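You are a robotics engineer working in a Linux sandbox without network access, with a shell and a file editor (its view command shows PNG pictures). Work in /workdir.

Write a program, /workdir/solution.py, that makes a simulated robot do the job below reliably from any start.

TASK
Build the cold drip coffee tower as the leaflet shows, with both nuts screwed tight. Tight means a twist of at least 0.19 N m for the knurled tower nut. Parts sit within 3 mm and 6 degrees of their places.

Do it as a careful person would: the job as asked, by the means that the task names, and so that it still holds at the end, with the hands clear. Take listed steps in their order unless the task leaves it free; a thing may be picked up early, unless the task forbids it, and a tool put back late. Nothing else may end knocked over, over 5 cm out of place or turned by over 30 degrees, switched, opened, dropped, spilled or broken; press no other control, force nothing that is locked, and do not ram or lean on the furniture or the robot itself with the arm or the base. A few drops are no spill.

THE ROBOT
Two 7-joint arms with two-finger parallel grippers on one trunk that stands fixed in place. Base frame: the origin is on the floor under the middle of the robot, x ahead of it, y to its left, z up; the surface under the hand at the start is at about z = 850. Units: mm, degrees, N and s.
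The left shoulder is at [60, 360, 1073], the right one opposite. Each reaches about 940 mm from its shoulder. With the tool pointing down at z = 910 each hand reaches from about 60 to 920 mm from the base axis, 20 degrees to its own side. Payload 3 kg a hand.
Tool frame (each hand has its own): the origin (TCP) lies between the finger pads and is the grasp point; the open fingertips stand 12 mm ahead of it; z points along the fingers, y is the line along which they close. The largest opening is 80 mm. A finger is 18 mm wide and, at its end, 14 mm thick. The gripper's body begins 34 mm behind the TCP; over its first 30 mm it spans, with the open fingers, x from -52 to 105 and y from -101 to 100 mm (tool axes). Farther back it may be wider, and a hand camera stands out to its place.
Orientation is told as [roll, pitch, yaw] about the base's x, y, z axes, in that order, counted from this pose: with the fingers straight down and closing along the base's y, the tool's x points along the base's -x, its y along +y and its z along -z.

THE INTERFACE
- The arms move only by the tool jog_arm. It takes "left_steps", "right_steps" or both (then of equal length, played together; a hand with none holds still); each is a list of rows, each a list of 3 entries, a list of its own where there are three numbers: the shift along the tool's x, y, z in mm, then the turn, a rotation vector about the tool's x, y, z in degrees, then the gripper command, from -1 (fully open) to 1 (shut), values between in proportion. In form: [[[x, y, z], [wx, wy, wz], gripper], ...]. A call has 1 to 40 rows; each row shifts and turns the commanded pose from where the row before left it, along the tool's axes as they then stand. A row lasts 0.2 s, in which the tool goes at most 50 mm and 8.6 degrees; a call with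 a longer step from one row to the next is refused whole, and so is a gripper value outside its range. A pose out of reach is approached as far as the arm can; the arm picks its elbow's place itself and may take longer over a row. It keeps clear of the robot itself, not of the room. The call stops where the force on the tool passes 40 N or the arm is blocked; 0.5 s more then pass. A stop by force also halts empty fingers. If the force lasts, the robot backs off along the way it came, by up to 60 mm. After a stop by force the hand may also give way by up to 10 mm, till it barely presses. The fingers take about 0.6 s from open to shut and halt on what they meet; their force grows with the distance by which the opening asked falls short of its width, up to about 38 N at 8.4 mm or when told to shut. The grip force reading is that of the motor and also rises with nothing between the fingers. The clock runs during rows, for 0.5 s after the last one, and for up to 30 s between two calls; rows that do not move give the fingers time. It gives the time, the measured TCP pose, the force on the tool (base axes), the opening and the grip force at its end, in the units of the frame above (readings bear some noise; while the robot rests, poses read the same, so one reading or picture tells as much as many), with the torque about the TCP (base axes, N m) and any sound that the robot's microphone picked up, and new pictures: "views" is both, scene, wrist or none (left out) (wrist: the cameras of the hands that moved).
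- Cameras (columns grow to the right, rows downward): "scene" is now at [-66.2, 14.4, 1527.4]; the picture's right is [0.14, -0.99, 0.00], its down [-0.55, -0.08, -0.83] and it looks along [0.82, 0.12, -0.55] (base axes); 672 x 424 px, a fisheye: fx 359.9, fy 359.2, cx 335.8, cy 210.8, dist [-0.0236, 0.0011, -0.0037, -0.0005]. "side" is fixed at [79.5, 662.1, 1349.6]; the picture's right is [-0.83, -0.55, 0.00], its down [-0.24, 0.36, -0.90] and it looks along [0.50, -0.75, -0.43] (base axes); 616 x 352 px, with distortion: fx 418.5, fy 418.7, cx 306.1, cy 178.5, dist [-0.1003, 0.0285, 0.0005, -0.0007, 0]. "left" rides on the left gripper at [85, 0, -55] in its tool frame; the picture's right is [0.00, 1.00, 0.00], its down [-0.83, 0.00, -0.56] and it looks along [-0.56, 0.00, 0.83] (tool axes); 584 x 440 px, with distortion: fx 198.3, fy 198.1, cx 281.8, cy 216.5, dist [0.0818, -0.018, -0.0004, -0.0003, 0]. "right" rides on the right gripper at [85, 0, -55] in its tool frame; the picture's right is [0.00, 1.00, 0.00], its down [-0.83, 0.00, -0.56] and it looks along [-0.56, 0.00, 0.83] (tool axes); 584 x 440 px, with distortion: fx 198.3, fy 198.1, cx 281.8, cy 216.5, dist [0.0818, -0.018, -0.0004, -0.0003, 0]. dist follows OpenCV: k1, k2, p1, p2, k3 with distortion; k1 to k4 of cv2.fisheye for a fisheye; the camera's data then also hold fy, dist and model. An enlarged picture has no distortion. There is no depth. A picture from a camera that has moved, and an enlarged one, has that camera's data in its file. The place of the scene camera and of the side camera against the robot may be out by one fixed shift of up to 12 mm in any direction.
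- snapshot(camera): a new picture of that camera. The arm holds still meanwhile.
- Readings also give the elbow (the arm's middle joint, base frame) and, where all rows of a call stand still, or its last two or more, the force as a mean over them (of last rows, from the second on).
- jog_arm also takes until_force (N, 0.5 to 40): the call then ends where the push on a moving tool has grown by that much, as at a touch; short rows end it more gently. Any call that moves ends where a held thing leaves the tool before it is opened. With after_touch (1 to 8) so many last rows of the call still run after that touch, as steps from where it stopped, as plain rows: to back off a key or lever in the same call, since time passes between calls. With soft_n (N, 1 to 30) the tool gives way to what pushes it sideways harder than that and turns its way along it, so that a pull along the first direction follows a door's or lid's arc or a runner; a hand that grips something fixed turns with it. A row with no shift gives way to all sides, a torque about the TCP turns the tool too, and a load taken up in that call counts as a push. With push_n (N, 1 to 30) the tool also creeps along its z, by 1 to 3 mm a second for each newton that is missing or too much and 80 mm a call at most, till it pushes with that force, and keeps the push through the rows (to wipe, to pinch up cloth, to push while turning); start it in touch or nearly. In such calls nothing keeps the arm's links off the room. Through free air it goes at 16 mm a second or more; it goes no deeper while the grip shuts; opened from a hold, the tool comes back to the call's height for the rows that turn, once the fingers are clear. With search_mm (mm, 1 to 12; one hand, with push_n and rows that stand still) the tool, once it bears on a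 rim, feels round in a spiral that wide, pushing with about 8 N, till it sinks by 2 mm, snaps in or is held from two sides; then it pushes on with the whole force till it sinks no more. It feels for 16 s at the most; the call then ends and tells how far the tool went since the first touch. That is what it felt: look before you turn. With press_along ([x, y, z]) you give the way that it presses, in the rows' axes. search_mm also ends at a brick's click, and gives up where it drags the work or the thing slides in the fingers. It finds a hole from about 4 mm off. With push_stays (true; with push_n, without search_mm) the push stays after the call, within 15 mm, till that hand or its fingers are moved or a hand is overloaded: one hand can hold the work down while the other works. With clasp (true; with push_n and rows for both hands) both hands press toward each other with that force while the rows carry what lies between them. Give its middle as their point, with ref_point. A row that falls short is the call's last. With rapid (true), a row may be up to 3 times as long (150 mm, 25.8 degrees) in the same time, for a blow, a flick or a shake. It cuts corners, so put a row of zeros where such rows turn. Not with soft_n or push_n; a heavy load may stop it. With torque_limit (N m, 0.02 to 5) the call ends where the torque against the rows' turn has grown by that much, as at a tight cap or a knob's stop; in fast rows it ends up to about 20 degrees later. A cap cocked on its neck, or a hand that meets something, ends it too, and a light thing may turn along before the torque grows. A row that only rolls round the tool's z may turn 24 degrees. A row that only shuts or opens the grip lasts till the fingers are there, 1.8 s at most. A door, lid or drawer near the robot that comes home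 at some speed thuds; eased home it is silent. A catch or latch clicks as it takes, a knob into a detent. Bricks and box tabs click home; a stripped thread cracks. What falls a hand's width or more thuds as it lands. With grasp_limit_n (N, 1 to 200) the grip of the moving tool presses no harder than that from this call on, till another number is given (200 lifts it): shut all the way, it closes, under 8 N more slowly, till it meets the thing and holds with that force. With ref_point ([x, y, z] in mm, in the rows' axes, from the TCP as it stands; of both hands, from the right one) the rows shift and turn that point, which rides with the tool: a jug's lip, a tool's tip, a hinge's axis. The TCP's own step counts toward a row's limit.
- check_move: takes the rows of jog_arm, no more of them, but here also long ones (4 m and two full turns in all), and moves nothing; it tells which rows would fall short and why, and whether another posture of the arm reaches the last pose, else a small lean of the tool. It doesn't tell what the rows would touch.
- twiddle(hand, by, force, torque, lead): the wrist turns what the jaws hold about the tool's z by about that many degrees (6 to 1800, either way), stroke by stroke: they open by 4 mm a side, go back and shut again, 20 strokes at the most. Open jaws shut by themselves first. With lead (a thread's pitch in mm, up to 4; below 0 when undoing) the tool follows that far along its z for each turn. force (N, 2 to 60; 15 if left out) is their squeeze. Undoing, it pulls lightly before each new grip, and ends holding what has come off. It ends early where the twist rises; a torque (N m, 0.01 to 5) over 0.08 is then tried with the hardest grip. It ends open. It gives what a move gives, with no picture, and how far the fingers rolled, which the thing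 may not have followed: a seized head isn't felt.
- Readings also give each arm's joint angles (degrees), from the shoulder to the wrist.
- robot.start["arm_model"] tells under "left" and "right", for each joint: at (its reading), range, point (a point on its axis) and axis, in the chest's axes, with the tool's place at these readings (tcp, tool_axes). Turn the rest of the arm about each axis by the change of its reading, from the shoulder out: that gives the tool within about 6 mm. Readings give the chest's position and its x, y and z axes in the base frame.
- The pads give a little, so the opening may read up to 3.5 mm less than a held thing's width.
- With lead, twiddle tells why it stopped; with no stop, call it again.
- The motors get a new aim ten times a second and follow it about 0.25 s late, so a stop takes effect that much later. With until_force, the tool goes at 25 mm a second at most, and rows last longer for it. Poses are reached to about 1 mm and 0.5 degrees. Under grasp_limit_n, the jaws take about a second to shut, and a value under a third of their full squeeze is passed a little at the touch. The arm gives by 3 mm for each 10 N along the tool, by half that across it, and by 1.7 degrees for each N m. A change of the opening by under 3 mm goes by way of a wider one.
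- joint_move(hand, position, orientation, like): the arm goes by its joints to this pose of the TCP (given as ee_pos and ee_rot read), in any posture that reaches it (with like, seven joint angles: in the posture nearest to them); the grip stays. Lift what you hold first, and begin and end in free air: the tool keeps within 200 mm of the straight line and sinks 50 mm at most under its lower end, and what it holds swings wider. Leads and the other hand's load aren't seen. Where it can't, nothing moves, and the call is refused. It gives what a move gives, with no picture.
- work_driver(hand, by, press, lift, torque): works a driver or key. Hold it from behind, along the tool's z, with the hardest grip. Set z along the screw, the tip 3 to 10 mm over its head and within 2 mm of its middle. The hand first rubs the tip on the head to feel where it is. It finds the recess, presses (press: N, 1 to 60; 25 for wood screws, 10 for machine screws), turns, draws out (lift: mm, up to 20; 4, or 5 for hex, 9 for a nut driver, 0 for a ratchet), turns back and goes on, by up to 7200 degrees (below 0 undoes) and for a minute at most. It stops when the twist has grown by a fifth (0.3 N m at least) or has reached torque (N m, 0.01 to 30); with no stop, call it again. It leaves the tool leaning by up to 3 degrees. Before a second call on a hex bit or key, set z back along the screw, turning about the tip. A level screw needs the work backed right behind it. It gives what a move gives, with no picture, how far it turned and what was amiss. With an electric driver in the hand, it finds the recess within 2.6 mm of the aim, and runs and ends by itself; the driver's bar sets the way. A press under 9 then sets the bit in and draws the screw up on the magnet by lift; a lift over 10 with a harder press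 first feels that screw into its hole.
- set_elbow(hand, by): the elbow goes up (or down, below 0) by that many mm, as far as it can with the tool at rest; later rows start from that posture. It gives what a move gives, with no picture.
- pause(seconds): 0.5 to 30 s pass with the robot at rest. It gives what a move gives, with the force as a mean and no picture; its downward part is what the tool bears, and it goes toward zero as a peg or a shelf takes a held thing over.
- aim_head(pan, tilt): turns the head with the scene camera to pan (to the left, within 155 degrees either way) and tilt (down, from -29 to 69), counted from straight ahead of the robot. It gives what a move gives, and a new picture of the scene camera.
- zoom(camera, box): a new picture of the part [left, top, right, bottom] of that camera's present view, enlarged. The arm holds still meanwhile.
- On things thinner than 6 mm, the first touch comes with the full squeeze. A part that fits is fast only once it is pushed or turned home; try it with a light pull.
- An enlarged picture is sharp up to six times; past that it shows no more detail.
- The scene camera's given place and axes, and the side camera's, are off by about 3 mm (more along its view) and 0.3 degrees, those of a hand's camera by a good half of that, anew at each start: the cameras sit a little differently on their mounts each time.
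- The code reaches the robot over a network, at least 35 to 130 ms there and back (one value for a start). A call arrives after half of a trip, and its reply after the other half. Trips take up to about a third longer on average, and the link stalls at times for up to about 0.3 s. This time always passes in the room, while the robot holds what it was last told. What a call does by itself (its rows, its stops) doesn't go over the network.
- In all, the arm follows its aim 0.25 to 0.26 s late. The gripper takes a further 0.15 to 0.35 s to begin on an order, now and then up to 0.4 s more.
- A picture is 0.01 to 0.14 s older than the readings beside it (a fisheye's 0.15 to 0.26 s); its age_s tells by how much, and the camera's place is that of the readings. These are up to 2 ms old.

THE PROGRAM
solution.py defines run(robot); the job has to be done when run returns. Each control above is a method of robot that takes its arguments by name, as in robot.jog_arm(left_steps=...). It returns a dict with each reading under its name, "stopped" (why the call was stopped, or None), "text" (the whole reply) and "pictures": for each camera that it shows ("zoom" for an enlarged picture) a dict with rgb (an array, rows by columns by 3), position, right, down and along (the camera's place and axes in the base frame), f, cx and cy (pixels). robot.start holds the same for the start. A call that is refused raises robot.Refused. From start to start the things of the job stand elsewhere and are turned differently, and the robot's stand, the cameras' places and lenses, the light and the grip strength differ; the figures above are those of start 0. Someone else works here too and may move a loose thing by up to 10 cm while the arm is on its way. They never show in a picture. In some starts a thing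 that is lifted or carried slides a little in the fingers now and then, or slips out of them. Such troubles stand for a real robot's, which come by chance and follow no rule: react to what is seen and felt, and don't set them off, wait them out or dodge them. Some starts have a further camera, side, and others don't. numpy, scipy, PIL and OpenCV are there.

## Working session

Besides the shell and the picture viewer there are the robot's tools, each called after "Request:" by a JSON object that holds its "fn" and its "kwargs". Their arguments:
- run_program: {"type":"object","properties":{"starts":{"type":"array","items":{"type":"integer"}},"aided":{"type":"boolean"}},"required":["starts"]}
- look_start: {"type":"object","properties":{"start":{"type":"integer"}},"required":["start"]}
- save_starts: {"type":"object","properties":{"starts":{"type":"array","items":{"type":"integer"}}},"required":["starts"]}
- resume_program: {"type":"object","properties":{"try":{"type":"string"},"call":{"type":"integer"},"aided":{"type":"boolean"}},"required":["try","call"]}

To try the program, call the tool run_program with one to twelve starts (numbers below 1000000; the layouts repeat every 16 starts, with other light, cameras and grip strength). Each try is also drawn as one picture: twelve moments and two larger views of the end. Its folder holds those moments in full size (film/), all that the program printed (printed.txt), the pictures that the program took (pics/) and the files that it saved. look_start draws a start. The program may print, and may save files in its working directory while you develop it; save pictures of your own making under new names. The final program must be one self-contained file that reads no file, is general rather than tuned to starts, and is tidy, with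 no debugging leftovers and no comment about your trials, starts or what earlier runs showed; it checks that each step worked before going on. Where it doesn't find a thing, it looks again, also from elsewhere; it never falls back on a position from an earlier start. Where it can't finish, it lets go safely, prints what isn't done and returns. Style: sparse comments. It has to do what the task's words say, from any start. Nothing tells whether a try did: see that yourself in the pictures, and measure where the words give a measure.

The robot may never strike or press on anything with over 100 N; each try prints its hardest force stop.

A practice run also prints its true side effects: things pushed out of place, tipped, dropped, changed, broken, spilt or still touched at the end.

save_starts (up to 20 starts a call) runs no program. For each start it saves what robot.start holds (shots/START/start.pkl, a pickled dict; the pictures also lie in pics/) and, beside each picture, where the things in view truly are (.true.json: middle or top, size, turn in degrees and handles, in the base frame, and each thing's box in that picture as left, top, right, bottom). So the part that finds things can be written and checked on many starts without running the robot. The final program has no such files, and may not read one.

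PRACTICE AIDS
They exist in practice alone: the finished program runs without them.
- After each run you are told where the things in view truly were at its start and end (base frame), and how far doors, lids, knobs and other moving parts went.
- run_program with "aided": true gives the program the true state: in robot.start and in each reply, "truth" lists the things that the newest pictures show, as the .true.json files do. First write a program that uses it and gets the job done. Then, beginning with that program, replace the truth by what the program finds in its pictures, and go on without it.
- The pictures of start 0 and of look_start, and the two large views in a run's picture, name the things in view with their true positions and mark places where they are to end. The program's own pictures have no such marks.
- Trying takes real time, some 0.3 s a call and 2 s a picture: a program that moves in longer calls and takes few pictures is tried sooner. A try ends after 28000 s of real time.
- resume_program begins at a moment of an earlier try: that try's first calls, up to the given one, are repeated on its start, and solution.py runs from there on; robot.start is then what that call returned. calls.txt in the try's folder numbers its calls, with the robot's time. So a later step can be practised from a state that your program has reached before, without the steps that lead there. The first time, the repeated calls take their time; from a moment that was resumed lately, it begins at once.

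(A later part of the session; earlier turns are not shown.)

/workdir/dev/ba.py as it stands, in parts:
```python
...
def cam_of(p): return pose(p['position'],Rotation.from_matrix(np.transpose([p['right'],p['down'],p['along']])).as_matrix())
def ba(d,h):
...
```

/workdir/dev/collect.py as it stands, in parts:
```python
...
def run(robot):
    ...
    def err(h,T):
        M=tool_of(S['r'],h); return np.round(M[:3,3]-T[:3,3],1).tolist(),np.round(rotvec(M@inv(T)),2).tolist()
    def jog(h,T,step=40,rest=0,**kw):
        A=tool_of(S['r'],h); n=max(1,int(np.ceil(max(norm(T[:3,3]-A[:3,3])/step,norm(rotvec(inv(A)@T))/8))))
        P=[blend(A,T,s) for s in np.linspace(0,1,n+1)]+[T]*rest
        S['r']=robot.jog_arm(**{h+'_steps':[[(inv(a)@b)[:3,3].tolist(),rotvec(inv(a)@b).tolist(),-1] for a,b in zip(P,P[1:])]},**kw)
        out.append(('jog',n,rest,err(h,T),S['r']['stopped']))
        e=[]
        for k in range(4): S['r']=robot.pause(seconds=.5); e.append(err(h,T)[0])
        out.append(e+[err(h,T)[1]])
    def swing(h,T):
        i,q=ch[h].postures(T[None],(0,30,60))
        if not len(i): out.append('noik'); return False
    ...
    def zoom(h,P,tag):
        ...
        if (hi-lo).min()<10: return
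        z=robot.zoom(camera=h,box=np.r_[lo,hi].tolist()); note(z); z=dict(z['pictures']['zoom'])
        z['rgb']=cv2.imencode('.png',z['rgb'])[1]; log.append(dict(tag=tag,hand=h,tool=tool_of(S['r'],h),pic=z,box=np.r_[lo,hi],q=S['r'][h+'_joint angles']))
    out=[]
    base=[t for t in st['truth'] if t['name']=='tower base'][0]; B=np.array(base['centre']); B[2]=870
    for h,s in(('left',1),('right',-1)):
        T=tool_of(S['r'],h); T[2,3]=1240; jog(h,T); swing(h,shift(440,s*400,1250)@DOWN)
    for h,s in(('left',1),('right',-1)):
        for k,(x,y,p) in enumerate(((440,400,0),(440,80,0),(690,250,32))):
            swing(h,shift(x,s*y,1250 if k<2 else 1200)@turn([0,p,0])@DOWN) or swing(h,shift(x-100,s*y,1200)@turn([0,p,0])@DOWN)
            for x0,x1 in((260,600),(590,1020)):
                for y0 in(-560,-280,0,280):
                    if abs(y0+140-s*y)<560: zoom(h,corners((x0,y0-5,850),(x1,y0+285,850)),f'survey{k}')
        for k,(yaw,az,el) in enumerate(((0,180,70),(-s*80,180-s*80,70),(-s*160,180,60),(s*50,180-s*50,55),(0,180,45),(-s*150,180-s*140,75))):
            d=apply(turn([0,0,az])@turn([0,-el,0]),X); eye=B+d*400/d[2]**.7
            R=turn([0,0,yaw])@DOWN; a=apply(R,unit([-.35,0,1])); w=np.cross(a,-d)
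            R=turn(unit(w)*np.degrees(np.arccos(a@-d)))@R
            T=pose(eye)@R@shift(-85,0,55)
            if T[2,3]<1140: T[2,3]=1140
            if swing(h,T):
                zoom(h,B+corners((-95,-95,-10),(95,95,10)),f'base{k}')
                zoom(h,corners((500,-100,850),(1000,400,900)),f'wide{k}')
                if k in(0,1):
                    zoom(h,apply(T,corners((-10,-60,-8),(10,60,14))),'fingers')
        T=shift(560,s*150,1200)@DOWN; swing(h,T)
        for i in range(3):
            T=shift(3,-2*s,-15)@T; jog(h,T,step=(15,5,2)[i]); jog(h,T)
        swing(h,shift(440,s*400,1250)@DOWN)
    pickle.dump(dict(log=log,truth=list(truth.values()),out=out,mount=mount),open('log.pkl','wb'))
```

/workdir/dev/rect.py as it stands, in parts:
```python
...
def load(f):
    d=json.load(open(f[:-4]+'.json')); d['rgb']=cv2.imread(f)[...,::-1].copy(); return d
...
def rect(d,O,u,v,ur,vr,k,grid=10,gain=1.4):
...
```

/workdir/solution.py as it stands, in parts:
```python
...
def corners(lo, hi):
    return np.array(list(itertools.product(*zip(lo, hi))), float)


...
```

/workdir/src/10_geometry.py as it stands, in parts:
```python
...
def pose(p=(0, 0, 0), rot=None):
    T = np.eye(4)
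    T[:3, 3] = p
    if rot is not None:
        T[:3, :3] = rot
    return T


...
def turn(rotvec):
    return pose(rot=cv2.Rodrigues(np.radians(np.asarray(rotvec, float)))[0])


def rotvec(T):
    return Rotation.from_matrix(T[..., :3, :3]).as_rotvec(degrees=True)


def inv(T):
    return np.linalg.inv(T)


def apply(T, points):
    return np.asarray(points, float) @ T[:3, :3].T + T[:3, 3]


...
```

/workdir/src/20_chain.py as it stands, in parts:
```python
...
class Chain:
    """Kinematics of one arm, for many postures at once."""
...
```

```bash
cd /workdir; cp runs/008_start0/log.pkl data/c0.pkl; python3 dev/ba.py data/c0.pkl; python3 -c "
exec(open('/workdir/dev/ba.py').read().split('if __name')[0])
d=pickle.load(open('data/c0.pkl','rb'))
for o in d['out'][20:42]: print(o)
for h in ('left','right'):
  seen=set()
  for l in d['log']:
    if l['hand']==h:
      if l['tag'] not in seen and 'wide' not in l['tag']: seen.add(l['tag']); print(l['tag'],np.round(l['tool'][:3,3]),np.round((inv(l['tool'])@cam_of(l['pic']))[:3,3],1),np.round(cam_of(l['pic'])[:3,3]-apply(l['tool'],[85,0,-55]),1),np.round(rotvec(inv(d['mount'][h])@inv(l['tool'])@cam_of(l['pic'])),2))
      C=l['tool']@d['mount'][h]; l['pic'].update(position=C[:3,3],right=C[:3,0],down=C[:3,1],along=C[:3,2])
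  ba(d,h)
"
```

```text
left 2632 med px before 1.30 after 0.29 [ 0.91  0.58  2.97 -0.17  0.09  0.03 -0.16  0.88  0.44] [0.09 0.11 0.2  0.01 0.01 0.01 0.05 0.07 0.08]
left 2632 med px before 1.30 after 0.30 [ 1.85  0.48  3.17 -0.25  0.09  0.04] [0.06 0.09 0.06 0.01 0.01 0.01]
  mount [ 83.02   1.55 -53.04] [ 85.2  -0.3 -55.4]
[0.27 0.18 0.21 0.08 0.06 0.04]
right 2669 med px before 0.95 after 0.38 [-0.11  1.39 -3.34  0.08 -0.2   0.16 -0.29  0.54  0.48] [0.07 0.1  0.27 0.01 0.01 0.01 0.06 0.06 0.06]
right 2669 med px before 0.95 after 0.41 [ 0.31  1.7  -1.66  0.06 -0.18  0.13] [0.06 0.08 0.12 0.01 0.01 0.01]
  mount [ 84.52  -0.18 -56.53] [ 85.   -0.5 -54.2]
[0.23 0.38 0.21 0.05 0.08 0.07]
[[-0.3, -0.6, 0.1], [-0.3, -0.6, 0.1], [-0.3, -0.6, 0.1], [-0.3, -0.6, 0.1], [-0.02, -0.02, 0.03]]
('swing', ([-0.4, -0.2, -0.2], [-0.18, -0.12, 0.24]), None, 3.3, 96, [-0.0, -0.0, 0.0, 0.0, 0.0, -0.0, -0.0])
[[-0.3, -0.3, -0.2], [-0.4, -0.3, -0.2], [-0.4, -0.3, -0.2], [-0.4, -0.3, -0.2], [-0.05, -0.16, 0.11]]
('swing', ([-0.3, -0.8, 0.1], [0.18, 0.01, 0.09]), None, 2.8, 71, [-3.0, 0.0, 3.0, -0.0, 1.0, -0.0, -1.0])
[[-0.2, -0.5, -0.0], [-0.2, -0.5, -0.0], [-0.2, -0.5, -0.0], [-0.2, -0.5, -0.0], [0.09, 0.11, 0.04]]
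('swing', ([0.1, -0.3, -0.0], [-0.1, -0.08, 0.04]), None, 5.6, 187, [-1.0, -0.0, 1.0, 0.0, -0.0, -0.0, 0.0])
[[0.0, -0.4, 0.1], [0.0, -0.4, 0.1], [0.0, -0.4, 0.1], [0.0, -0.4, 0.1], [-0.1, -0.08, 0.04]]
('swing', ([-0.1, -0.3, 0.2], [0.1, -0.2, -0.1]), None, 4.1, 127, [10.0, -0.0, -10.0, 0.0, -1.0, -0.0, 1.0])
[[0.0, -0.5, 0.1], [0.0, -0.5, 0.1], [0.0, -0.5, 0.1], [0.0, -0.5, 0.1], [0.1, -0.2, -0.2]]
('jog', 2, 0, ([-0.2, 0.1, 0.1], [0.1, 0.4, 0.3]), None)
[[-0.3, 0.0, 0.2], [-0.4, 0.0, -0.3], [-0.4, 0.0, -0.3], [-0.4, 0.0, -0.3], [-0.0, 0.3, 0.3]]
('jog', 1, 0, ([-0.1, -0.3, -0.4], [0.1, -0.2, -0.2]), None)
[[-0.2, -0.1, -0.2], [-0.2, -0.1, -0.2], [-0.2, -0.1, -0.2], [-0.2, -0.1, -0.2], [0.1, -0.2, -0.2]]
('jog', 4, 0, ([-0.7, 0.1, 0.2], [-0.0, 0.3, 0.3]), None)
[[-0.7, 0.1, 0.2], [-0.7, 0.1, 0.2], [-0.7, 0.1, 0.2], [-0.7, 0.1, 0.2], [-0.0, 0.3, 0.3]]
('jog', 1, 0, ([-0.1, 0.2, 0.0], [-0.4, -0.3, -0.2]), None)
[[-0.1, 0.2, 0.1], [-0.1, 0.2, 0.1], [-0.1, 0.1, 0.1], [-0.1, 0.2, 0.1], [-0.4, -0.3, -0.2]]
('jog', 8, 0, ([1.3, 0.2, -0.7], [0.1, -0.2, -0.2]), None)
[[1.3, 0.1, -0.6], [1.3, 0.1, -0.6], [1.3, 0.1, -0.6], [1.3, 0.1, -0.6], [0.1, -0.2, -0.2]]
('jog', 1, 0, ([0.6, -0.4, 0.5], [-0.0, 0.3, 0.3]), None)
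[[0.6, -0.4, 0.5], [0.6, -0.4, 0.5], [0.6, -0.4, 0.5], [0.6, -0.4, 0.5], [-0.0, 0.3, 0.3]]
('swing', ([-0.3, 0.6, -0.2], [-0.4, -0.1, -0.0]), None, 1.9, 38, [0.0, -0.0, -1.0, 0.0, 0.0, -0.0, -0.0])
survey0 [ 441.  400. 1250.] [ 85.2  -0.5 -55.8] [-0.2 -0.5  0.8] [-0.    0.   -0.02]
survey1 [ 440.   80. 1250.] [ 85.3  -0.3 -55.5] [-0.3 -0.3  0.5] [-0.02  0.02  0.02]
survey2 [ 590.  250. 1200.] [ 85.7  -0.5 -55.3] [-0.4 -0.5  0.6] [-0.    0.04  0.08]
base0 [ 455.  -92. 1208.] [ 85.4  -0.3 -55.6] [-0.4 -0.3  0.6] [-0.05  0.03 -0.  ]
fingers [ 455.  -92. 1208.] [ 85.4  -0.3 -55.6] [-0.4 -0.3  0.6] [-0.05  0.03 -0.  ]
base1 [ 503.  -36. 1208.] [ 85.1  -0.2 -56. ] [-0.2  0.   1. ] [-0.21  0.06  0.01]
base2 [ 282. -116. 1155.] [ 85.5   0.1 -55.8] [-0.2 -0.   0.9] [-0.13  0.2  -0.04]
base3 [ 418.  117. 1179.] [ 85.6  -0.5 -55.5] [-0.2 -0.2  0.8] [ 0.09  0.06 -0.03]
base4 [ 253.  -92. 1218.] [ 84.8  -0.4 -55.7] [-0.1 -0.4  0.7] [ 0.    0.12 -0.05]
base5 [ 526.  -68. 1204.] [ 84.7  -0.  -55.7] [-0.4 -0.2  0.7] [-0.16  0.23  0.09]
left 2626 med px before 1.59 after 0.31 [ 1.28  1.09  4.92 -0.2   0.24  0.02  0.28  0.45  0.03] [0.1  0.12 0.19 0.01 0.01 0.01 0.04 0.08 0.08]
left 2626 med px before 1.59 after 0.32 [ 1.74  1.1   3.59 -0.21  0.25  0.02] [0.07 0.1  0.06 0.01 0.01 0.  ]
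  mount [ 82.27   1.43 -53.04] [ 85.2  -0.3 -55.4]
survey0 [ 440. -400. 1250.] [ 85.2  -0.5 -54. ] [-0.2 -0.5 -1. ] [ 0.01  0.07 -0.02]
survey1 [ 440.  -80. 1250.] [ 85.1  -0.4 -54.2] [-0.1 -0.4 -0.8] [ 0.    0.09 -0.03]
survey2 [ 590. -250. 1200.] [ 84.9  -0.7 -54.2] [-0.4 -0.7 -0.7] [-0.02  0.04  0.08]
base0 [ 456.  -92. 1209.] [ 85.1  -0.4 -54.2] [-0.1 -0.4 -0.8] [ 0.05  0.03 -0.07]
fingers [ 456.  -92. 1209.] [ 85.1  -0.4 -54.2] [-0.1 -0.4 -0.8] [ 0.06  0.03 -0.07]
base1 [ 503. -148. 1209.] [ 85.7  -0.1 -54.2] [-0.1 -0.7 -0.8] [0.09 0.18 0.12]
base2 [ 282.  -69. 1155.] [ 84.9   0.6 -54.5] [ 0.2 -0.6 -0.5] [-0.1   0.3   0.07]
base3 [ 418. -301. 1179.] [ 84.9  -0.9 -54.9] [-0.5 -0.5 -0.6] [-0.08 -0.02  0.01]
base4 [ 253.  -92. 1218.] [ 85.5  -0.4 -54.5] [-0.2 -0.4 -0.6] [ 0.07  0.04 -0.07]
base5 [ 526. -116. 1204.] [ 85.    0.5 -54.3] [-0.2 -0.4 -0.7] [-0.    0.25  0.16]
right 2658 med px before 0.85 after 0.39 [ 1.19  1.9  -4.7  -0.05 -0.08  0.15 -0.29  0.1  -0.34] [0.05 0.09 0.3  0.01 0.01 0.01 0.06 0.06 0.06]
right 2658 med px before 0.85 after 0.39 [ 1.28  1.82 -3.48 -0.02 -0.08  0.15] [0.04 0.08 0.13 0.01 0.   0.01]
  mount [ 85.45   0.79 -58.1 ] [ 85.   -0.5 -54.2]
```

```bash
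cd /workdir; python3 - <<'EOF'
import re
s=open('dev/collect.py').read()
s=s.replace("""        e=[]
        for k in range(4): S['r']=robot.pause(seconds=.5); e.append(err(h,T)[0])
        out.append(e+[err(h,T)[1]])
""","")
s=s.replace("(690,250,32)","(640,230,6)").replace("1250 if k<2 else 1200","1250 if k<2 else 1215").replace("abs(y0+140-s*y)<560","abs(y0+140-s*y)<400")
s=s.replace("""                zoom(h,corners((500,-100,850),(1000,400,900)),f'wide{k}')\n""","""                if k in(0,4): zoom(h,B+corners((-75,-75,130),(75,75,240)),f'tips{k}')\n""")
s=s.replace("if k in(0,1):","if k==0:")
s=re.sub(r"        T=shift\(560,s\*150.*?jog\(h,T\)\n","",s,flags=re.S)
s=s.replace("""f'survey{k}')
""","""f'survey{k}')
            if h=='right' and k!=1 and base['yaw']==169: zoom(h,corners((520,-850,850),(900,-400,850)),f'sink{k}')
""")
s+="""    import os\n"""
open('dev/collect.py','w').write(s)
EOF
cat src/10*.py src/20*.py dev/collect.py > solution.py; tail -28 solution.py; df -h /workdir | tail -1
```

```text
        if (hi-lo).min()<10: return
        z=robot.zoom(camera=h,box=np.r_[lo,hi].tolist()); note(z); z=dict(z['pictures']['zoom'])
        z['rgb']=cv2.imencode('.png',z['rgb'])[1]; log.append(dict(tag=tag,hand=h,tool=tool_of(S['r'],h),pic=z,box=np.r_[lo,hi],q=S['r'][h+'_joint angles']))
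    out=[]
    base=[t for t in st['truth'] if t['name']=='tower base'][0]; B=np.array(base['centre']); B[2]=870
    for h,s in(('left',1),('right',-1)):
        T=tool_of(S['r'],h); T[2,3]=1240; jog(h,T); swing(h,shift(440,s*400,1250)@DOWN)
    for h,s in(('left',1),('right',-1)):
        for k,(x,y,p) in enumerate(((440,400,0),(440,80,0),(640,230,6))):
            swing(h,shift(x,s*y,1250 if k<2 else 1215)@turn([0,p,0])@DOWN) or swing(h,shift(x-100,s*y,1200)@turn([0,p,0])@DOWN)
            for x0,x1 in((260,600),(590,1020)):
                for y0 in(-560,-280,0,280):
                    if abs(y0+140-s*y)<400: zoom(h,corners((x0,y0-5,850),(x1,y0+285,850)),f'survey{k}')
            if h=='right' and k!=1 and base['yaw']==169: zoom(h,corners((520,-850,850),(900,-400,850)),f'sink{k}')
        for k,(yaw,az,el) in enumerate(((0,180,70),(-s*80,180-s*80,70),(-s*160,180,60),(s*50,180-s*50,55),(0,180,45),(-s*150,180-s*140,75))):
            d=apply(turn([0,0,az])@turn([0,-el,0]),X); eye=B+d*400/d[2]**.7
            R=turn([0,0,yaw])@DOWN; a=apply(R,unit([-.35,0,1])); w=np.cross(a,-d)
            R=turn(unit(w)*np.degrees(np.arccos(a@-d)))@R
            T=pose(eye)@R@shift(-85,0,55)
            if T[2,3]<1140: T[2,3]=1140
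            if swing(h,T):
                zoom(h,B+corners((-95,-95,-10),(95,95,10)),f'base{k}')
                if k in(0,4): zoom(h,B+corners((-75,-75,130),(75,75,240)),f'tips{k}')
                if k==0:
                    zoom(h,apply(T,corners((-10,-60,-8),(10,60,14))),'fingers')
        swing(h,shift(440,s*400,1250)@DOWN)
    pickle.dump(dict(log=log,truth=list(truth.values()),out=out,mount=mount),open('log.pkl','wb'))
    import os
/dev/vda        252G  1.7G   80G   3% /
```

Request:
{"fn": "run_program", "kwargs": {"starts": [1,2,3,4,5,6,7,8,9,10,12,13], "aided": true}}

```text
start 1: the program ran to its end; ended at 61 s after 74 calls; force stops 0; side effects: none; picture: runs/009_start1/film.png
truly, at the start (base frame, mm): tower base middle [627.0, 26.0, 979.0], turned 4.0 degrees; glass carafe middle [747.0, -223.0, 886.0], turned -150.0 degrees; carafe funnel middle [418.0, -57.0, 858.0], turned 19.0 degrees; brass column middle [645.0, 290.0, 908.0], turned -90.0 degrees; brass column middle [645.0, 240.0, 908.0], turned -90.0 degrees; brass column middle [645.0, 190.0, 908.0], turned -90.0 degrees; brass column middle [645.0, 140.0, 908.0], turned -90.0 degrees; dark shelf middle [565.0, 215.0, 873.0], turned -90.0 degrees; pale shelf middle [475.0, 215.0, 873.0], turned -90.0 degrees; grounds glass middle [473.0, -324.0, 894.0], turned -167.0 degrees; filter disc middle [740.0, -99.0, 874.0], turned -155.0 degrees; drip spreader middle [418.0, 38.0, 858.0], turned 6.0 degrees; drip valve middle [398.0, -189.0, 882.0], turned 39.0 degrees; tank bung middle [568.0, 359.0, 856.0], turned 97.0 degrees; water tank middle [639.0, -85.0, 896.0], turned 61.0 degrees; tank lid middle [648.0, -361.0, 870.0], turned -145.0 degrees
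truly, at the end (base frame, mm): tower base middle [627.0, 26.0, 979.0], turned 4.0 degrees; glass carafe middle [747.0, -223.0, 886.0], turned -150.0 degrees; carafe funnel middle [418.0, -57.0, 858.0], turned 19.0 degrees; brass column middle [645.0, 290.0, 908.0], turned -90.0 degrees; brass column middle [645.0, 240.0, 908.0], turned -90.0 degrees; brass column middle [645.0, 190.0, 908.0], turned -90.0 degrees; brass column middle [645.0, 140.0, 908.0], turned -90.0 degrees; dark shelf middle [565.0, 215.0, 873.0], turned -90.0 degrees; pale shelf middle [475.0, 215.0, 873.0], turned -90.0 degrees; grounds glass middle [473.0, -324.0, 894.0], turned -167.0 degrees; filter disc middle [740.0, -99.0, 874.0], turned -155.0 degrees; drip spreader middle [418.0, 38.0, 858.0], turned 6.0 degrees; drip valve middle [398.0, -189.0, 882.0], turned 39.0 degrees; tank bung middle [568.0, 359.0, 856.0], turned 97.0 degrees; water tank middle [639.0, -85.0, 896.0], turned 61.0 degrees; tank lid middle [648.0, -361.0, 870.0], turned -145.0 degrees

start 2: the program ran to its end; ended at 57 s after 68 calls; force stops 0; side effects: none; picture: runs/009_start2/film.png
truly, at the start (base frame, mm): tower base middle [713.0, -45.0, 979.0], turned 169.0 degrees; glass carafe middle [593.0, -378.0, 890.0], turned -167.0 degrees; carafe funnel middle [613.0, -258.0, 866.0], turned 81.0 degrees; brass column middle [745.0, 290.0, 908.0], turned -90.0 degrees; brass column middle [745.0, 240.0, 908.0], turned -90.0 degrees; brass column middle [745.0, 190.0, 908.0], turned -90.0 degrees; brass column middle [745.0, 140.0, 908.0], turned -90.0 degrees; dark shelf middle [665.0, 215.0, 873.0], turned -90.0 degrees; pale shelf middle [575.0, 215.0, 873.0], turned -90.0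 degrees; grounds glass middle [751.0, -197.0, 894.0], turned -110.0 degrees; filter disc middle [567.0, -51.0, 874.0], turned 136.0 degrees; drip spreader middle [545.0, -132.0, 865.0], turned 142.0 degrees; drip valve middle [477.0, -233.0, 869.0], turned 79.0 degrees; tank bung middle [585.0, 332.0, 861.0], turned -115.0 degrees; water tank middle [733.0, -637.0, 735.0], turned 170.0 degrees; tank lid middle [879.0, -155.0, 863.0], turned -166.0 degrees
truly, at the end (base frame, mm): tower base middle [713.0, -45.0, 979.0], turned 169.0 degrees; glass carafe middle [593.0, -378.0, 890.0], turned -167.0 degrees; carafe funnel middle [613.0, -258.0, 866.0], turned 81.0 degrees; brass column middle [745.0, 290.0, 908.0], turned -90.0 degrees; brass column middle [745.0, 240.0, 908.0], turned -90.0 degrees; brass column middle [745.0, 190.0, 908.0], turned -90.0 degrees; brass column middle [745.0, 140.0, 908.0], turned -90.0 degrees; dark shelf middle [665.0, 215.0, 873.0], turned -90.0 degrees; pale shelf middle [575.0, 215.0, 873.0], turned -90.0 degrees; grounds glass middle [751.0, -197.0, 894.0], turned -110.0 degrees; filter disc middle [567.0, -51.0, 874.0], turned 136.0 degrees; drip spreader middle [545.0, -132.0, 865.0], turned 142.0 degrees; drip valve middle [477.0, -233.0, 869.0], turned 79.0 degrees; tank bung middle [585.0, 332.0, 861.0], turned -115.0 degrees; water tank middle [733.0, -637.0, 735.0], turned 170.0 degrees; tank lid middle [879.0, -155.0, 863.0], turned -166.0 degrees

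start 3: the program ran to its end; ended at 62 s after 74 calls; force stops 0; side effects: none; picture: runs/009_start3/film.png
truly, at the start (base frame, mm): tower base middle [620.0, -63.0, 979.0], turned -1.0 degrees; glass carafe middle [774.0, -4.0, 886.0], turned -17.0 degrees; carafe funnel middle [809.0, -114.0, 858.0], turned -121.0 degrees; brass column middle [745.0, 240.0, 908.0], turned -90.0 degrees; brass column middle [745.0, 190.0, 908.0], turned -90.0 degrees; brass column middle [745.0, 140.0, 908.0], turned -90.0 degrees; brass column middle [745.0, 90.0, 908.0], turned -90.0 degrees; dark shelf middle [665.0, 165.0, 873.0], turned -90.0 degrees; pale shelf middle [575.0, 165.0, 873.0], turned -90.0 degrees; grounds glass middle [664.0, -334.0, 894.0], turned 61.0 degrees; filter disc middle [577.0, -345.0, 882.0], turned 88.0 degrees; drip spreader middle [595.0, -174.0, 863.0], turned 0.0 degrees; drip valve middle [465.0, -278.0, 875.0], turned -123.0 degrees; tank bung middle [520.0, 299.0, 856.0], turned -153.0 degrees; water tank middle [858.0, -287.0, 896.0], turned -176.0 degrees; tank lid middle [637.0, -431.0, 864.0], turned 164.0 degrees
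truly, at the end (base frame, mm): tower base middle [620.0, -63.0, 979.0], turned -1.0 degrees; glass carafe middle [774.0, -4.0, 886.0], turned -17.0 degrees; carafe funnel middle [809.0, -114.0, 858.0], turned -121.0 degrees; brass column middle [745.0, 240.0, 908.0], turned -90.0 degrees; brass column middle [745.0, 190.0, 908.0], turned -90.0 degrees; brass column middle [745.0, 140.0, 908.0], turned -90.0 degrees; brass column middle [745.0, 90.0, 908.0], turned -90.0 degrees; dark shelf middle [665.0, 165.0, 873.0], turned -90.0 degrees; pale shelf middle [575.0, 165.0, 873.0], turned -90.0 degrees; grounds glass middle [664.0, -334.0, 894.0], turned 61.0 degrees; filter disc middle [577.0, -345.0, 882.0], turned 88.0 degrees; drip spreader middle [595.0, -174.0, 863.0], turned 0.0 degrees; drip valve middle [465.0, -278.0, 875.0], turned -123.0 degrees; tank bung middle [520.0, 299.0, 856.0], turned -153.0 degrees; water tank middle [858.0, -287.0, 896.0], turned -176.0 degrees; tank lid middle [637.0, -431.0, 864.0], turned 164.0 degrees

start 4: the program ran to its end; ended at 61 s after 74 calls; force stops 0; side effects: none; picture: runs/009_start4/film.png
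truly, at the start (base frame, mm): tower base middle [513.0, 20.0, 979.0], turned 99.0 degrees; glass carafe middle [678.0, 102.0, 886.0], turned 89.0 degrees; carafe funnel middle [355.0, -7.0, 858.0], turned -153.0 degrees; brass column middle [645.0, 340.0, 908.0], turned -90.0 degrees; brass column middle [645.0, 290.0, 908.0], turned -90.0 degrees; brass column middle [645.0, 240.0, 908.0], turned -90.0 degrees; brass column middle [645.0, 190.0, 908.0], turned -90.0 degrees; dark shelf middle [565.0, 265.0, 873.0], turned -90.0 degrees; pale shelf middle [475.0, 265.0, 873.0], turned -90.0 degrees; grounds glass middle [448.0, -186.0, 894.0], turned -155.0 degrees; filter disc middle [402.0, -284.0, 882.0], turned 120.0 degrees; drip spreader middle [699.0, -21.0, 858.0], turned -159.0 degrees; drip valve middle [398.0, -99.0, 882.0], turned 90.0 degrees; tank bung middle [458.0, 477.0, 856.0], turned 147.0 degrees; water tank middle [768.0, -210.0, 896.0], turned 63.0 degrees; tank lid middle [640.0, -330.0, 864.0], turned 12.0 degrees
truly, at the end (base frame, mm): tower base middle [513.0, 20.0, 979.0], turned 99.0 degrees; glass carafe middle [678.0, 102.0, 886.0], turned 89.0 degrees; carafe funnel middle [355.0, -7.0, 858.0], turned -153.0 degrees; brass column middle [645.0, 340.0, 908.0], turned -90.0 degrees; brass column middle [645.0, 290.0, 908.0], turned -90.0 degrees; brass column middle [645.0, 240.0, 908.0], turned -90.0 degrees; brass column middle [645.0, 190.0, 908.0], turned -90.0 degrees; dark shelf middle [565.0, 265.0, 873.0], turned -90.0 degrees; pale shelf middle [475.0, 265.0, 873.0], turned -90.0 degrees; grounds glass middle [448.0, -186.0, 894.0], turned -155.0 degrees; filter disc middle [402.0, -284.0, 882.0], turned 120.0 degrees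; drip spreader middle [699.0, -21.0, 858.0], turned -159.0 degrees; drip valve middle [398.0, -99.0, 882.0], turned 90.0 degrees; tank bung middle [458.0, 477.0, 856.0], turned 147.0 degrees; water tank middle [768.0, -210.0, 896.0], turned 63.0 degrees; tank lid middle [640.0, -330.0, 864.0], turned 12.0 degrees

start 5: the program ran to its end; ended at 65 s after 74 calls; force stops 0; side effects: none; picture: runs/009_start5/film.png
truly, at the start (base frame, mm): tower base middle [494.0, -106.0, 979.0], turned -89.0 degrees; glass carafe middle [705.0, -363.0, 886.0], turned 102.0 degrees; carafe funnel middle [637.0, -61.0, 858.0], turned 5.0 degrees; brass column middle [589.0, 191.0, 908.0], turned -90.0 degrees; brass column middle [589.0, 141.0, 908.0], turned -90.0 degrees; brass column middle [589.0, 91.0, 908.0], turned -90.0 degrees; brass column middle [589.0, 41.0, 908.0], turned -90.0 degrees; dark shelf middle [509.0, 116.0, 873.0], turned -90.0 degrees; pale shelf middle [419.0, 116.0, 873.0], turned -90.0 degrees; grounds glass middle [502.0, -363.0, 894.0], turned -90.0 degrees; filter disc middle [690.0, -224.0, 874.0], turned -174.0 degrees; drip spreader middle [306.0, -160.0, 858.0], turned 31.0 degrees; drip valve middle [326.0, -281.0, 872.0], turned 140.0 degrees; tank bung middle [386.0, -125.0, 856.0], turned -172.0 degrees; water tank middle [550.0, -478.0, 896.0], turned 67.0 degrees; tank lid middle [363.0, -438.0, 871.0], turned 42.0 degrees
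truly, at the end (base frame, mm): tower base middle [494.0, -106.0, 979.0], turned -89.0 degrees; glass carafe middle [705.0, -363.0, 886.0], turned 102.0 degrees; carafe funnel middle [637.0, -61.0, 858.0], turned 5.0 degrees; brass column middle [589.0, 191.0, 908.0], turned -90.0 degrees; brass column middle [589.0, 141.0, 908.0], turned -90.0 degrees; brass column middle [589.0, 91.0, 908.0], turned -90.0 degrees; brass column middle [589.0, 41.0, 908.0], turned -90.0 degrees; dark shelf middle [509.0, 116.0, 873.0], turned -90.0 degrees; pale shelf middle [419.0, 116.0, 873.0], turned -90.0 degrees; grounds glass middle [502.0, -363.0, 894.0], turned -90.0 degrees; filter disc middle [690.0, -224.0, 874.0], turned -174.0 degrees; drip spreader middle [306.0, -160.0, 858.0], turned 31.0 degrees; drip valve middle [326.0, -281.0, 872.0], turned 140.0 degrees; tank bung middle [386.0, -125.0, 856.0], turned -172.0 degrees; water tank middle [550.0, -478.0, 896.0], turned 67.0 degrees; tank lid middle [363.0, -438.0, 871.0], turned 42.0 degrees

start 6: the program ran to its end; ended at 66 s after 74 calls; force stops 0; side effects: none; picture: runs/009_start6/film.png
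truly, at the start (base frame, mm): tower base middle [648.0, -10.0, 979.0], turned -178.0 degrees; glass carafe middle [848.0, 114.0, 886.0], turned 85.0 degrees; carafe funnel middle [705.0, -182.0, 866.0], turned -55.0 degrees; brass column middle [743.0, 285.0, 908.0], turned -92.0 degrees; brass column middle [742.0, 235.0, 908.0], turned -92.0 degrees; brass column middle [740.0, 185.0, 908.0], turned -92.0 degrees; brass column middle [738.0, 135.0, 908.0], turned -92.0 degrees; dark shelf middle [661.0, 212.0, 873.0], turned -92.0 degrees; pale shelf middle [571.0, 215.0, 873.0], turned -92.0 degrees; grounds glass middle [704.0, -307.0, 894.0], turned 112.0 degrees; filter disc middle [828.0, -86.0, 874.0], turned -29.0 degrees; drip spreader middle [586.0, -115.0, 862.0], turned 100.0 degrees; drip valve middle [477.0, -329.0, 869.0], turned 80.0 degrees; tank bung middle [482.0, -52.0, 856.0], turned -89.0 degrees; water tank middle [859.0, -315.0, 896.0], turned 45.0 degrees; tank lid middle [588.0, -205.0, 871.0], turned 31.0 degrees
truly, at the end (base frame, mm): tower base middle [648.0, -10.0, 979.0], turned -178.0 degrees; glass carafe middle [848.0, 114.0, 886.0], turned 85.0 degrees; carafe funnel middle [705.0, -182.0, 866.0], turned -55.0 degrees; brass column middle [743.0, 285.0, 908.0], turned -92.0 degrees; brass column middle [742.0, 235.0, 908.0], turned -92.0 degrees; brass column middle [740.0, 185.0, 908.0], turned -92.0 degrees; brass column middle [738.0, 135.0, 908.0], turned -92.0 degrees; dark shelf middle [661.0, 212.0, 873.0], turned -92.0 degrees; pale shelf middle [571.0, 215.0, 873.0], turned -92.0 degrees; grounds glass middle [704.0, -307.0, 894.0], turned 112.0 degrees; filter disc middle [828.0, -86.0, 874.0], turned -29.0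 degrees; drip spreader middle [586.0, -115.0, 862.0], turned 100.0 degrees; drip valve middle [477.0, -329.0, 869.0], turned 80.0 degrees; tank bung middle [482.0, -52.0, 856.0], turned -89.0 degrees; water tank middle [859.0, -315.0, 896.0], turned 45.0 degrees; tank lid middle [588.0, -205.0, 871.0], turned 31.0 degrees

start 7: the program ran to its end; ended at 68 s after 74 calls; force stops 0; side effects: none; picture: runs/009_start7/film.png
truly, at the start (base frame, mm): tower base middle [612.0, 26.0, 979.0], turned -86.0 degrees; glass carafe middle [868.0, -90.0, 886.0], turned 142.0 degrees; carafe funnel middle [616.0, -154.0, 866.0], turned 61.0 degrees; brass column middle [695.0, 340.0, 908.0], turned -90.0 degrees; brass column middle [695.0, 290.0, 908.0], turned -90.0 degrees; brass column middle [695.0, 240.0, 908.0], turned -90.0 degrees; brass column middle [695.0, 190.0, 908.0], turned -90.0 degrees; dark shelf middle [615.0, 265.0, 873.0], turned -90.0 degrees; pale shelf middle [525.0, 265.0, 873.0], turned -90.0 degrees; grounds glass middle [499.0, 41.0, 886.0], turned 139.0 degrees; filter disc middle [419.0, -13.0, 874.0], turned -147.0 degrees; drip spreader middle [483.0, -195.0, 866.0], turned -135.0 degrees; drip valve middle [527.0, -286.0, 882.0], turned 150.0 degrees; tank bung middle [806.0, 178.0, 856.0], turned -140.0 degrees; water tank middle [705.0, -288.0, 904.0], turned -36.0 degrees; tank lid middle [764.0, -9.0, 863.0], turned -140.0 degrees
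truly, at the end (base frame, mm): tower base middle [612.0, 26.0, 979.0], turned -86.0 degrees; glass carafe middle [868.0, -90.0, 886.0], turned 142.0 degrees; carafe funnel middle [616.0, -154.0, 866.0], turned 61.0 degrees; brass column middle [695.0, 340.0, 908.0], turned -90.0 degrees; brass column middle [695.0, 290.0, 908.0], turned -90.0 degrees; brass column middle [695.0, 240.0, 908.0], turned -90.0 degrees; brass column middle [695.0, 190.0, 908.0], turned -90.0 degrees; dark shelf middle [615.0, 265.0, 873.0], turned -90.0 degrees; pale shelf middle [525.0, 265.0, 873.0], turned -90.0 degrees; grounds glass middle [499.0, 41.0, 886.0], turned 139.0 degrees; filter disc middle [419.0, -13.0, 874.0], turned -147.0 degrees; drip spreader middle [483.0, -195.0, 866.0], turned -135.0 degrees; drip valve middle [527.0, -286.0, 882.0], turned 150.0 degrees; tank bung middle [806.0, 178.0, 856.0], turned -140.0 degrees; water tank middle [705.0, -288.0, 904.0], turned -36.0 degrees; tank lid middle [764.0, -9.0, 863.0], turned -140.0 degrees

start 8: the program ran to its end; ended at 68 s after 74 calls; force stops 0; side effects: none; picture: runs/009_start8/film.png
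truly, at the start (base frame, mm): tower base middle [617.0, 31.0, 979.0], turned -92.0 degrees; glass carafe middle [855.0, -240.0, 886.0], turned -149.0 degrees; carafe funnel middle [716.0, -120.0, 866.0], turned -79.0 degrees; brass column middle [745.0, 340.0, 908.0], turned -90.0 degrees; brass column middle [745.0, 290.0, 908.0], turned -90.0 degrees; brass column middle [745.0, 240.0, 908.0], turned -90.0 degrees; brass column middle [745.0, 190.0, 908.0], turned -90.0 degrees; dark shelf middle [665.0, 265.0, 873.0], turned -90.0 degrees; pale shelf middle [575.0, 265.0, 873.0], turned -90.0 degrees; grounds glass middle [884.0, -151.0, 886.0], turned 117.0 degrees; filter disc middle [765.0, 28.0, 874.0], turned 88.0 degrees; drip spreader middle [596.0, -294.0, 866.0], turned 82.0 degrees; drip valve middle [459.0, -168.0, 868.0], turned -20.0 degrees; tank bung middle [500.0, 453.0, 856.0], turned -144.0 degrees; water tank middle [731.0, -297.0, 904.0], turned 26.0 degrees; tank lid middle [506.0, -19.0, 863.0], turned -67.0 degrees
truly, at the end (base frame, mm): tower base middle [617.0, 31.0, 979.0], turned -92.0 degrees; glass carafe middle [855.0, -240.0, 886.0], turned -149.0 degrees; carafe funnel middle [716.0, -120.0, 866.0], turned -79.0 degrees; brass column middle [745.0, 340.0, 908.0], turned -90.0 degrees; brass column middle [745.0, 290.0, 908.0], turned -90.0 degrees; brass column middle [745.0, 240.0, 908.0], turned -90.0 degrees; brass column middle [745.0, 190.0, 908.0], turned -90.0 degrees; dark shelf middle [665.0, 265.0, 873.0], turned -90.0 degrees; pale shelf middle [575.0, 265.0, 873.0], turned -90.0 degrees; grounds glass middle [884.0, -151.0, 886.0], turned 117.0 degrees; filter disc middle [765.0, 28.0, 874.0], turned 88.0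 degrees; drip spreader middle [596.0, -294.0, 866.0], turned 82.0 degrees; drip valve middle [459.0, -168.0, 868.0], turned -20.0 degrees; tank bung middle [500.0, 453.0, 856.0], turned -144.0 degrees; water tank middle [731.0, -297.0, 904.0], turned 26.0 degrees; tank lid middle [506.0, -19.0, 863.0], turned -67.0 degrees

start 9: the program ran to its end; ended at 67 s after 74 calls; force stops 0; side effects: none; picture: runs/009_start9/film.png
truly, at the start (base frame, mm): tower base middle [619.0, -17.0, 979.0], turned -95.0 degrees; glass carafe middle [809.0, -16.0, 886.0], turned 44.0 degrees; carafe funnel middle [556.0, -178.0, 866.0], turned 139.0 degrees; brass column middle [745.0, 290.0, 908.0], turned -90.0 degrees; brass column middle [745.0, 240.0, 908.0], turned -90.0 degrees; brass column middle [745.0, 190.0, 908.0], turned -90.0 degrees; brass column middle [745.0, 140.0, 908.0], turned -90.0 degrees; dark shelf middle [665.0, 215.0, 873.0], turned -90.0 degrees; pale shelf middle [575.0, 215.0, 873.0], turned -90.0 degrees; grounds glass middle [919.0, -221.0, 886.0], turned -5.0 degrees; filter disc middle [507.0, -4.0, 874.0], turned 87.0 degrees; drip spreader middle [556.0, -350.0, 866.0], turned 103.0 degrees; drip valve middle [680.0, -352.0, 868.0], turned -127.0 degrees; tank bung middle [749.0, 68.0, 856.0], turned -124.0 degrees; water tank middle [860.0, -135.0, 896.0], turned 94.0 degrees; tank lid middle [733.0, -188.0, 871.0], turned 151.0 degrees
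truly, at the end (base frame, mm): tower base middle [619.0, -17.0, 979.0], turned -95.0 degrees; glass carafe middle [809.0, -16.0, 886.0], turned 44.0 degrees; carafe funnel middle [556.0, -178.0, 866.0], turned 139.0 degrees; brass column middle [745.0, 290.0, 908.0], turned -90.0 degrees; brass column middle [745.0, 240.0, 908.0], turned -90.0 degrees; brass column middle [745.0, 190.0, 908.0], turned -90.0 degrees; brass column middle [745.0, 140.0, 908.0], turned -90.0 degrees; dark shelf middle [665.0, 215.0, 873.0], turned -90.0 degrees; pale shelf middle [575.0, 215.0, 873.0], turned -90.0 degrees; grounds glass middle [919.0, -221.0, 886.0], turned -5.0 degrees; filter disc middle [507.0, -4.0, 874.0], turned 87.0 degrees; drip spreader middle [556.0, -350.0, 866.0], turned 103.0 degrees; drip valve middle [680.0, -352.0, 868.0], turned -127.0 degrees; tank bung middle [749.0, 68.0, 856.0], turned -124.0 degrees; water tank middle [860.0, -135.0, 896.0], turned 94.0 degrees; tank lid middle [733.0, -188.0, 871.0], turned 151.0 degrees

start 10: the program ran to its end; ended at 62 s after 74 calls; force stops 0; side effects: none; picture: runs/009_start10/film.png
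truly, at the start (base frame, mm): tower base middle [643.0, 27.0, 979.0], turned -98.0 degrees; glass carafe middle [789.0, 63.0, 886.0], turned -114.0 degrees; carafe funnel middle [797.0, -27.0, 858.0], turned -95.0 degrees; brass column middle [745.0, 340.0, 908.0], turned -90.0 degrees; brass column middle [745.0, 290.0, 908.0], turned -90.0 degrees; brass column middle [745.0, 240.0, 908.0], turned -90.0 degrees; brass column middle [745.0, 190.0, 908.0], turned -90.0 degrees; dark shelf middle [665.0, 265.0, 873.0], turned -90.0 degrees; pale shelf middle [575.0, 265.0, 873.0], turned -90.0 degrees; grounds glass middle [910.0, -122.0, 886.0], turned -176.0 degrees; filter disc middle [517.0, -286.0, 882.0], turned 150.0 degrees; drip spreader middle [510.0, 57.0, 858.0], turned -127.0 degrees; drip valve middle [516.0, -27.0, 865.0], turned -123.0 degrees; tank bung middle [453.0, 279.0, 856.0], turned 175.0 degrees; water tank middle [710.0, -288.0, 904.0], turned -73.0 degrees; tank lid middle [651.0, -158.0, 871.0], turned -151.0 degrees
truly, at the end (base frame, mm): tower base middle [643.0, 27.0, 979.0], turned -98.0 degrees; glass carafe middle [789.0, 63.0, 886.0], turned -114.0 degrees; carafe funnel middle [797.0, -27.0, 858.0], turned -95.0 degrees; brass column middle [745.0, 340.0, 908.0], turned -90.0 degrees; brass column middle [745.0, 290.0, 908.0], turned -90.0 degrees; brass column middle [745.0, 240.0, 908.0], turned -90.0 degrees; brass column middle [745.0, 190.0, 908.0], turned -90.0 degrees; dark shelf middle [665.0, 265.0, 873.0], turned -90.0 degrees; pale shelf middle [575.0, 265.0, 873.0], turned -90.0 degrees; grounds glass middle [910.0, -122.0, 886.0], turned -176.0 degrees; filter disc middle [517.0, -286.0, 882.0], turned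 150.0 degrees; drip spreader middle [510.0, 57.0, 858.0], turned -127.0 degrees; drip valve middle [516.0, -27.0, 865.0], turned -123.0 degrees; tank bung middle [453.0, 279.0, 856.0], turned 175.0 degrees; water tank middle [710.0, -288.0, 904.0], turned -73.0 degrees; tank lid middle [651.0, -158.0, 871.0], turned -151.0 degrees

start 12: the program ran to its end; ended at 61 s after 74 calls; force stops 0; side effects: none; picture: runs/009_start12/film.png
truly, at the start (base frame, mm): tower base middle [478.0, -8.0, 979.0], turned -93.0 degrees; glass carafe middle [685.0, -69.0, 886.0], turned 161.0 degrees; carafe funnel middle [664.0, -172.0, 866.0], turned 122.0 degrees; brass column middle [695.0, 301.0, 908.0], turned -90.0 degrees; brass column middle [695.0, 251.0, 908.0], turned -90.0 degrees; brass column middle [695.0, 201.0, 908.0], turned -90.0 degrees; brass column middle [695.0, 151.0, 908.0], turned -90.0 degrees; dark shelf middle [615.0, 226.0, 873.0], turned -90.0 degrees; pale shelf middle [525.0, 227.0, 873.0], turned -90.0 degrees; grounds glass middle [839.0, -197.0, 886.0], turned 6.0 degrees; filter disc middle [679.0, -380.0, 874.0], turned 117.0 degrees; drip spreader middle [560.0, -201.0, 866.0], turned -155.0 degrees; drip valve middle [448.0, -300.0, 880.0], turned -178.0 degrees; tank bung middle [764.0, -37.0, 856.0], turned 43.0 degrees; water tank middle [653.0, -273.0, 904.0], turned -136.0 degrees; tank lid middle [541.0, -318.0, 871.0], turned -91.0 degrees
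truly, at the end (base frame, mm): tower base middle [478.0, -8.0, 979.0], turned -93.0 degrees; glass carafe middle [685.0, -69.0, 886.0], turned 161.0 degrees; carafe funnel middle [664.0, -172.0, 866.0], turned 122.0 degrees; brass column middle [695.0, 301.0, 908.0], turned -90.0 degrees; brass column middle [695.0, 251.0, 908.0], turned -90.0 degrees; brass column middle [695.0, 201.0, 908.0], turned -90.0 degrees; brass column middle [695.0, 151.0, 908.0], turned -90.0 degrees; dark shelf middle [615.0, 226.0, 873.0], turned -90.0 degrees; pale shelf middle [525.0, 227.0, 873.0], turned -90.0 degrees; grounds glass middle [839.0, -197.0, 886.0], turned 6.0 degrees; filter disc middle [679.0, -380.0, 874.0], turned 117.0 degrees; drip spreader middle [560.0, -201.0, 866.0], turned -155.0 degrees; drip valve middle [448.0, -300.0, 880.0], turned -178.0 degrees; tank bung middle [764.0, -37.0, 856.0], turned 43.0 degrees; water tank middle [653.0, -273.0, 904.0], turned -136.0 degrees; tank lid middle [541.0, -318.0, 871.0], turned -91.0 degrees

start 13: the program ran to its end; ended at 61 s after 74 calls; force stops 0; side effects: none; picture: runs/009_start13/film.png
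truly, at the start (base frame, mm): tower base middle [630.0, 38.0, 979.0], turned -151.0 degrees; glass carafe middle [369.0, -57.0, 886.0], turned -92.0 degrees; carafe funnel middle [543.0, -213.0, 866.0], turned -173.0 degrees; brass column middle [637.0, 335.0, 908.0], turned -91.0 degrees; brass column middle [636.0, 285.0, 908.0], turned -91.0 degrees; brass column middle [635.0, 235.0, 908.0], turned -91.0 degrees; brass column middle [633.0, 185.0, 908.0], turned -91.0 degrees; dark shelf middle [555.0, 262.0, 873.0], turned -91.0 degrees; pale shelf middle [465.0, 264.0, 873.0], turned -91.0 degrees; grounds glass middle [746.0, -280.0, 886.0], turned 156.0 degrees; filter disc middle [391.0, 68.0, 874.0], turned 127.0 degrees; drip spreader middle [632.0, -99.0, 866.0], turned -3.0 degrees; drip valve middle [462.0, -119.0, 882.0], turned -148.0 degrees; tank bung middle [476.0, -45.0, 856.0], turned 94.0 degrees; water tank middle [713.0, -186.0, 898.0], turned -27.0 degrees; tank lid middle [510.0, -311.0, 870.0], turned -23.0 degrees
truly, at the end (base frame, mm): tower base middle [630.0, 38.0, 979.0], turned -151.0 degrees; glass carafe middle [369.0, -57.0, 886.0], turned -92.0 degrees; carafe funnel middle [543.0, -213.0, 866.0], turned -173.0 degrees; brass column middle [637.0, 335.0, 908.0], turned -91.0 degrees; brass column middle [636.0, 285.0, 908.0], turned -91.0 degrees; brass column middle [635.0, 235.0, 908.0], turned -91.0 degrees; brass column middle [633.0, 185.0, 908.0], turned -91.0 degrees; dark shelf middle [555.0, 262.0, 873.0], turned -91.0 degrees; pale shelf middle [465.0, 264.0, 873.0], turned -91.0 degrees; grounds glass middle [746.0, -280.0, 886.0], turned 156.0 degrees; filter disc middle [391.0, 68.0, 874.0], turned 127.0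 degrees; drip spreader middle [632.0, -99.0, 866.0], turned -3.0 degrees; drip valve middle [462.0, -119.0, 882.0], turned -148.0 degrees; tank bung middle [476.0, -45.0, 856.0], turned 94.0 degrees; water tank middle [713.0, -186.0, 898.0], turned -27.0 degrees; tank lid middle [510.0, -311.0, 870.0], turned -23.0 degrees
```

```bash
cd /workdir; ls -la --time-style=full-iso runs/009*/log.pkl | cut -c30-; for r in runs/009_start*; do mv $r/log.pkl data/c${r##*start}.pkl; rm -rf $r/pics $r/film; done
```

```text
1334 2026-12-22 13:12:37.658996001 +0000 runs/009_start1/log.pkl
5387 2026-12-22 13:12:35.102007302 +0000 runs/009_start10/log.pkl
2767 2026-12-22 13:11:59.746005611 +0000 runs/009_start12/log.pkl
7619 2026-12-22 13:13:04.654008714 +0000 runs/009_start13/log.pkl
9870 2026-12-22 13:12:57.998008396 +0000 runs/009_start2/log.pkl
8383 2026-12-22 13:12:39.018007489 +0000 runs/009_start3/log.pkl
2017 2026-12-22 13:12:00.194005633 +0000 runs/009_start4/log.pkl
4511 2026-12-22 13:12:39.478007511 +0000 runs/009_start5/log.pkl
3473 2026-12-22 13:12:04.886005857 +0000 runs/009_start6/log.pkl
0007 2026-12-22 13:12:05.426005883 +0000 runs/009_start7/log.pkl
5170 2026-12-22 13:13:07.246008838 +0000 runs/009_start8/log.pkl
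8217 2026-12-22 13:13:04.258008695 +0000 runs/009_start9/log.pkl
```

```bash
cd /workdir; cat > /tmp/a.py <<'EOF'
import sys; sys.path.insert(0,'/workdir/dev')
from rect import *
exec(open('/workdir/dev/ba.py').read().split('def ba')[0])
d=pickle.load(open('data/c0.pkl','rb'))
def get(d,h,tag):
    p=dict([l for l in d['log'] if l['hand']==h and l['tag']==tag][0]['pic']); p['rgb']=cv2.imdecode(p['rgb'],1); return p
u=apply(turn([0,0,20]),X); v=apply(turn([0,0,20]),Y)
a=rect(get(d,'right','base0'),[513,-92,870],u,v,(-95,95),(-60,60),5,grid=5,gain=1.6)
b=rect(load('keep/005/008_zoom.png'),[615,165,878],Y,X,(-95,95),(-60,60),5,grid=5,gain=1.6)
d=pickle.load(open('data/c12.pkl','rb'))
o=[cv2.resize(np.clip(get(d,'right',t)['rgb']*1.4,0,255).astype('B'),(633,480)) for t in('tips4','base4','fingers')]
im=np.vstack([np.hstack([a,b])[:,:1899],np.hstack(o)])
cv2.imwrite('pics/s.png',im[...,::-1])
EOF
python3 /tmp/a.py
```

```text
(no output)
```

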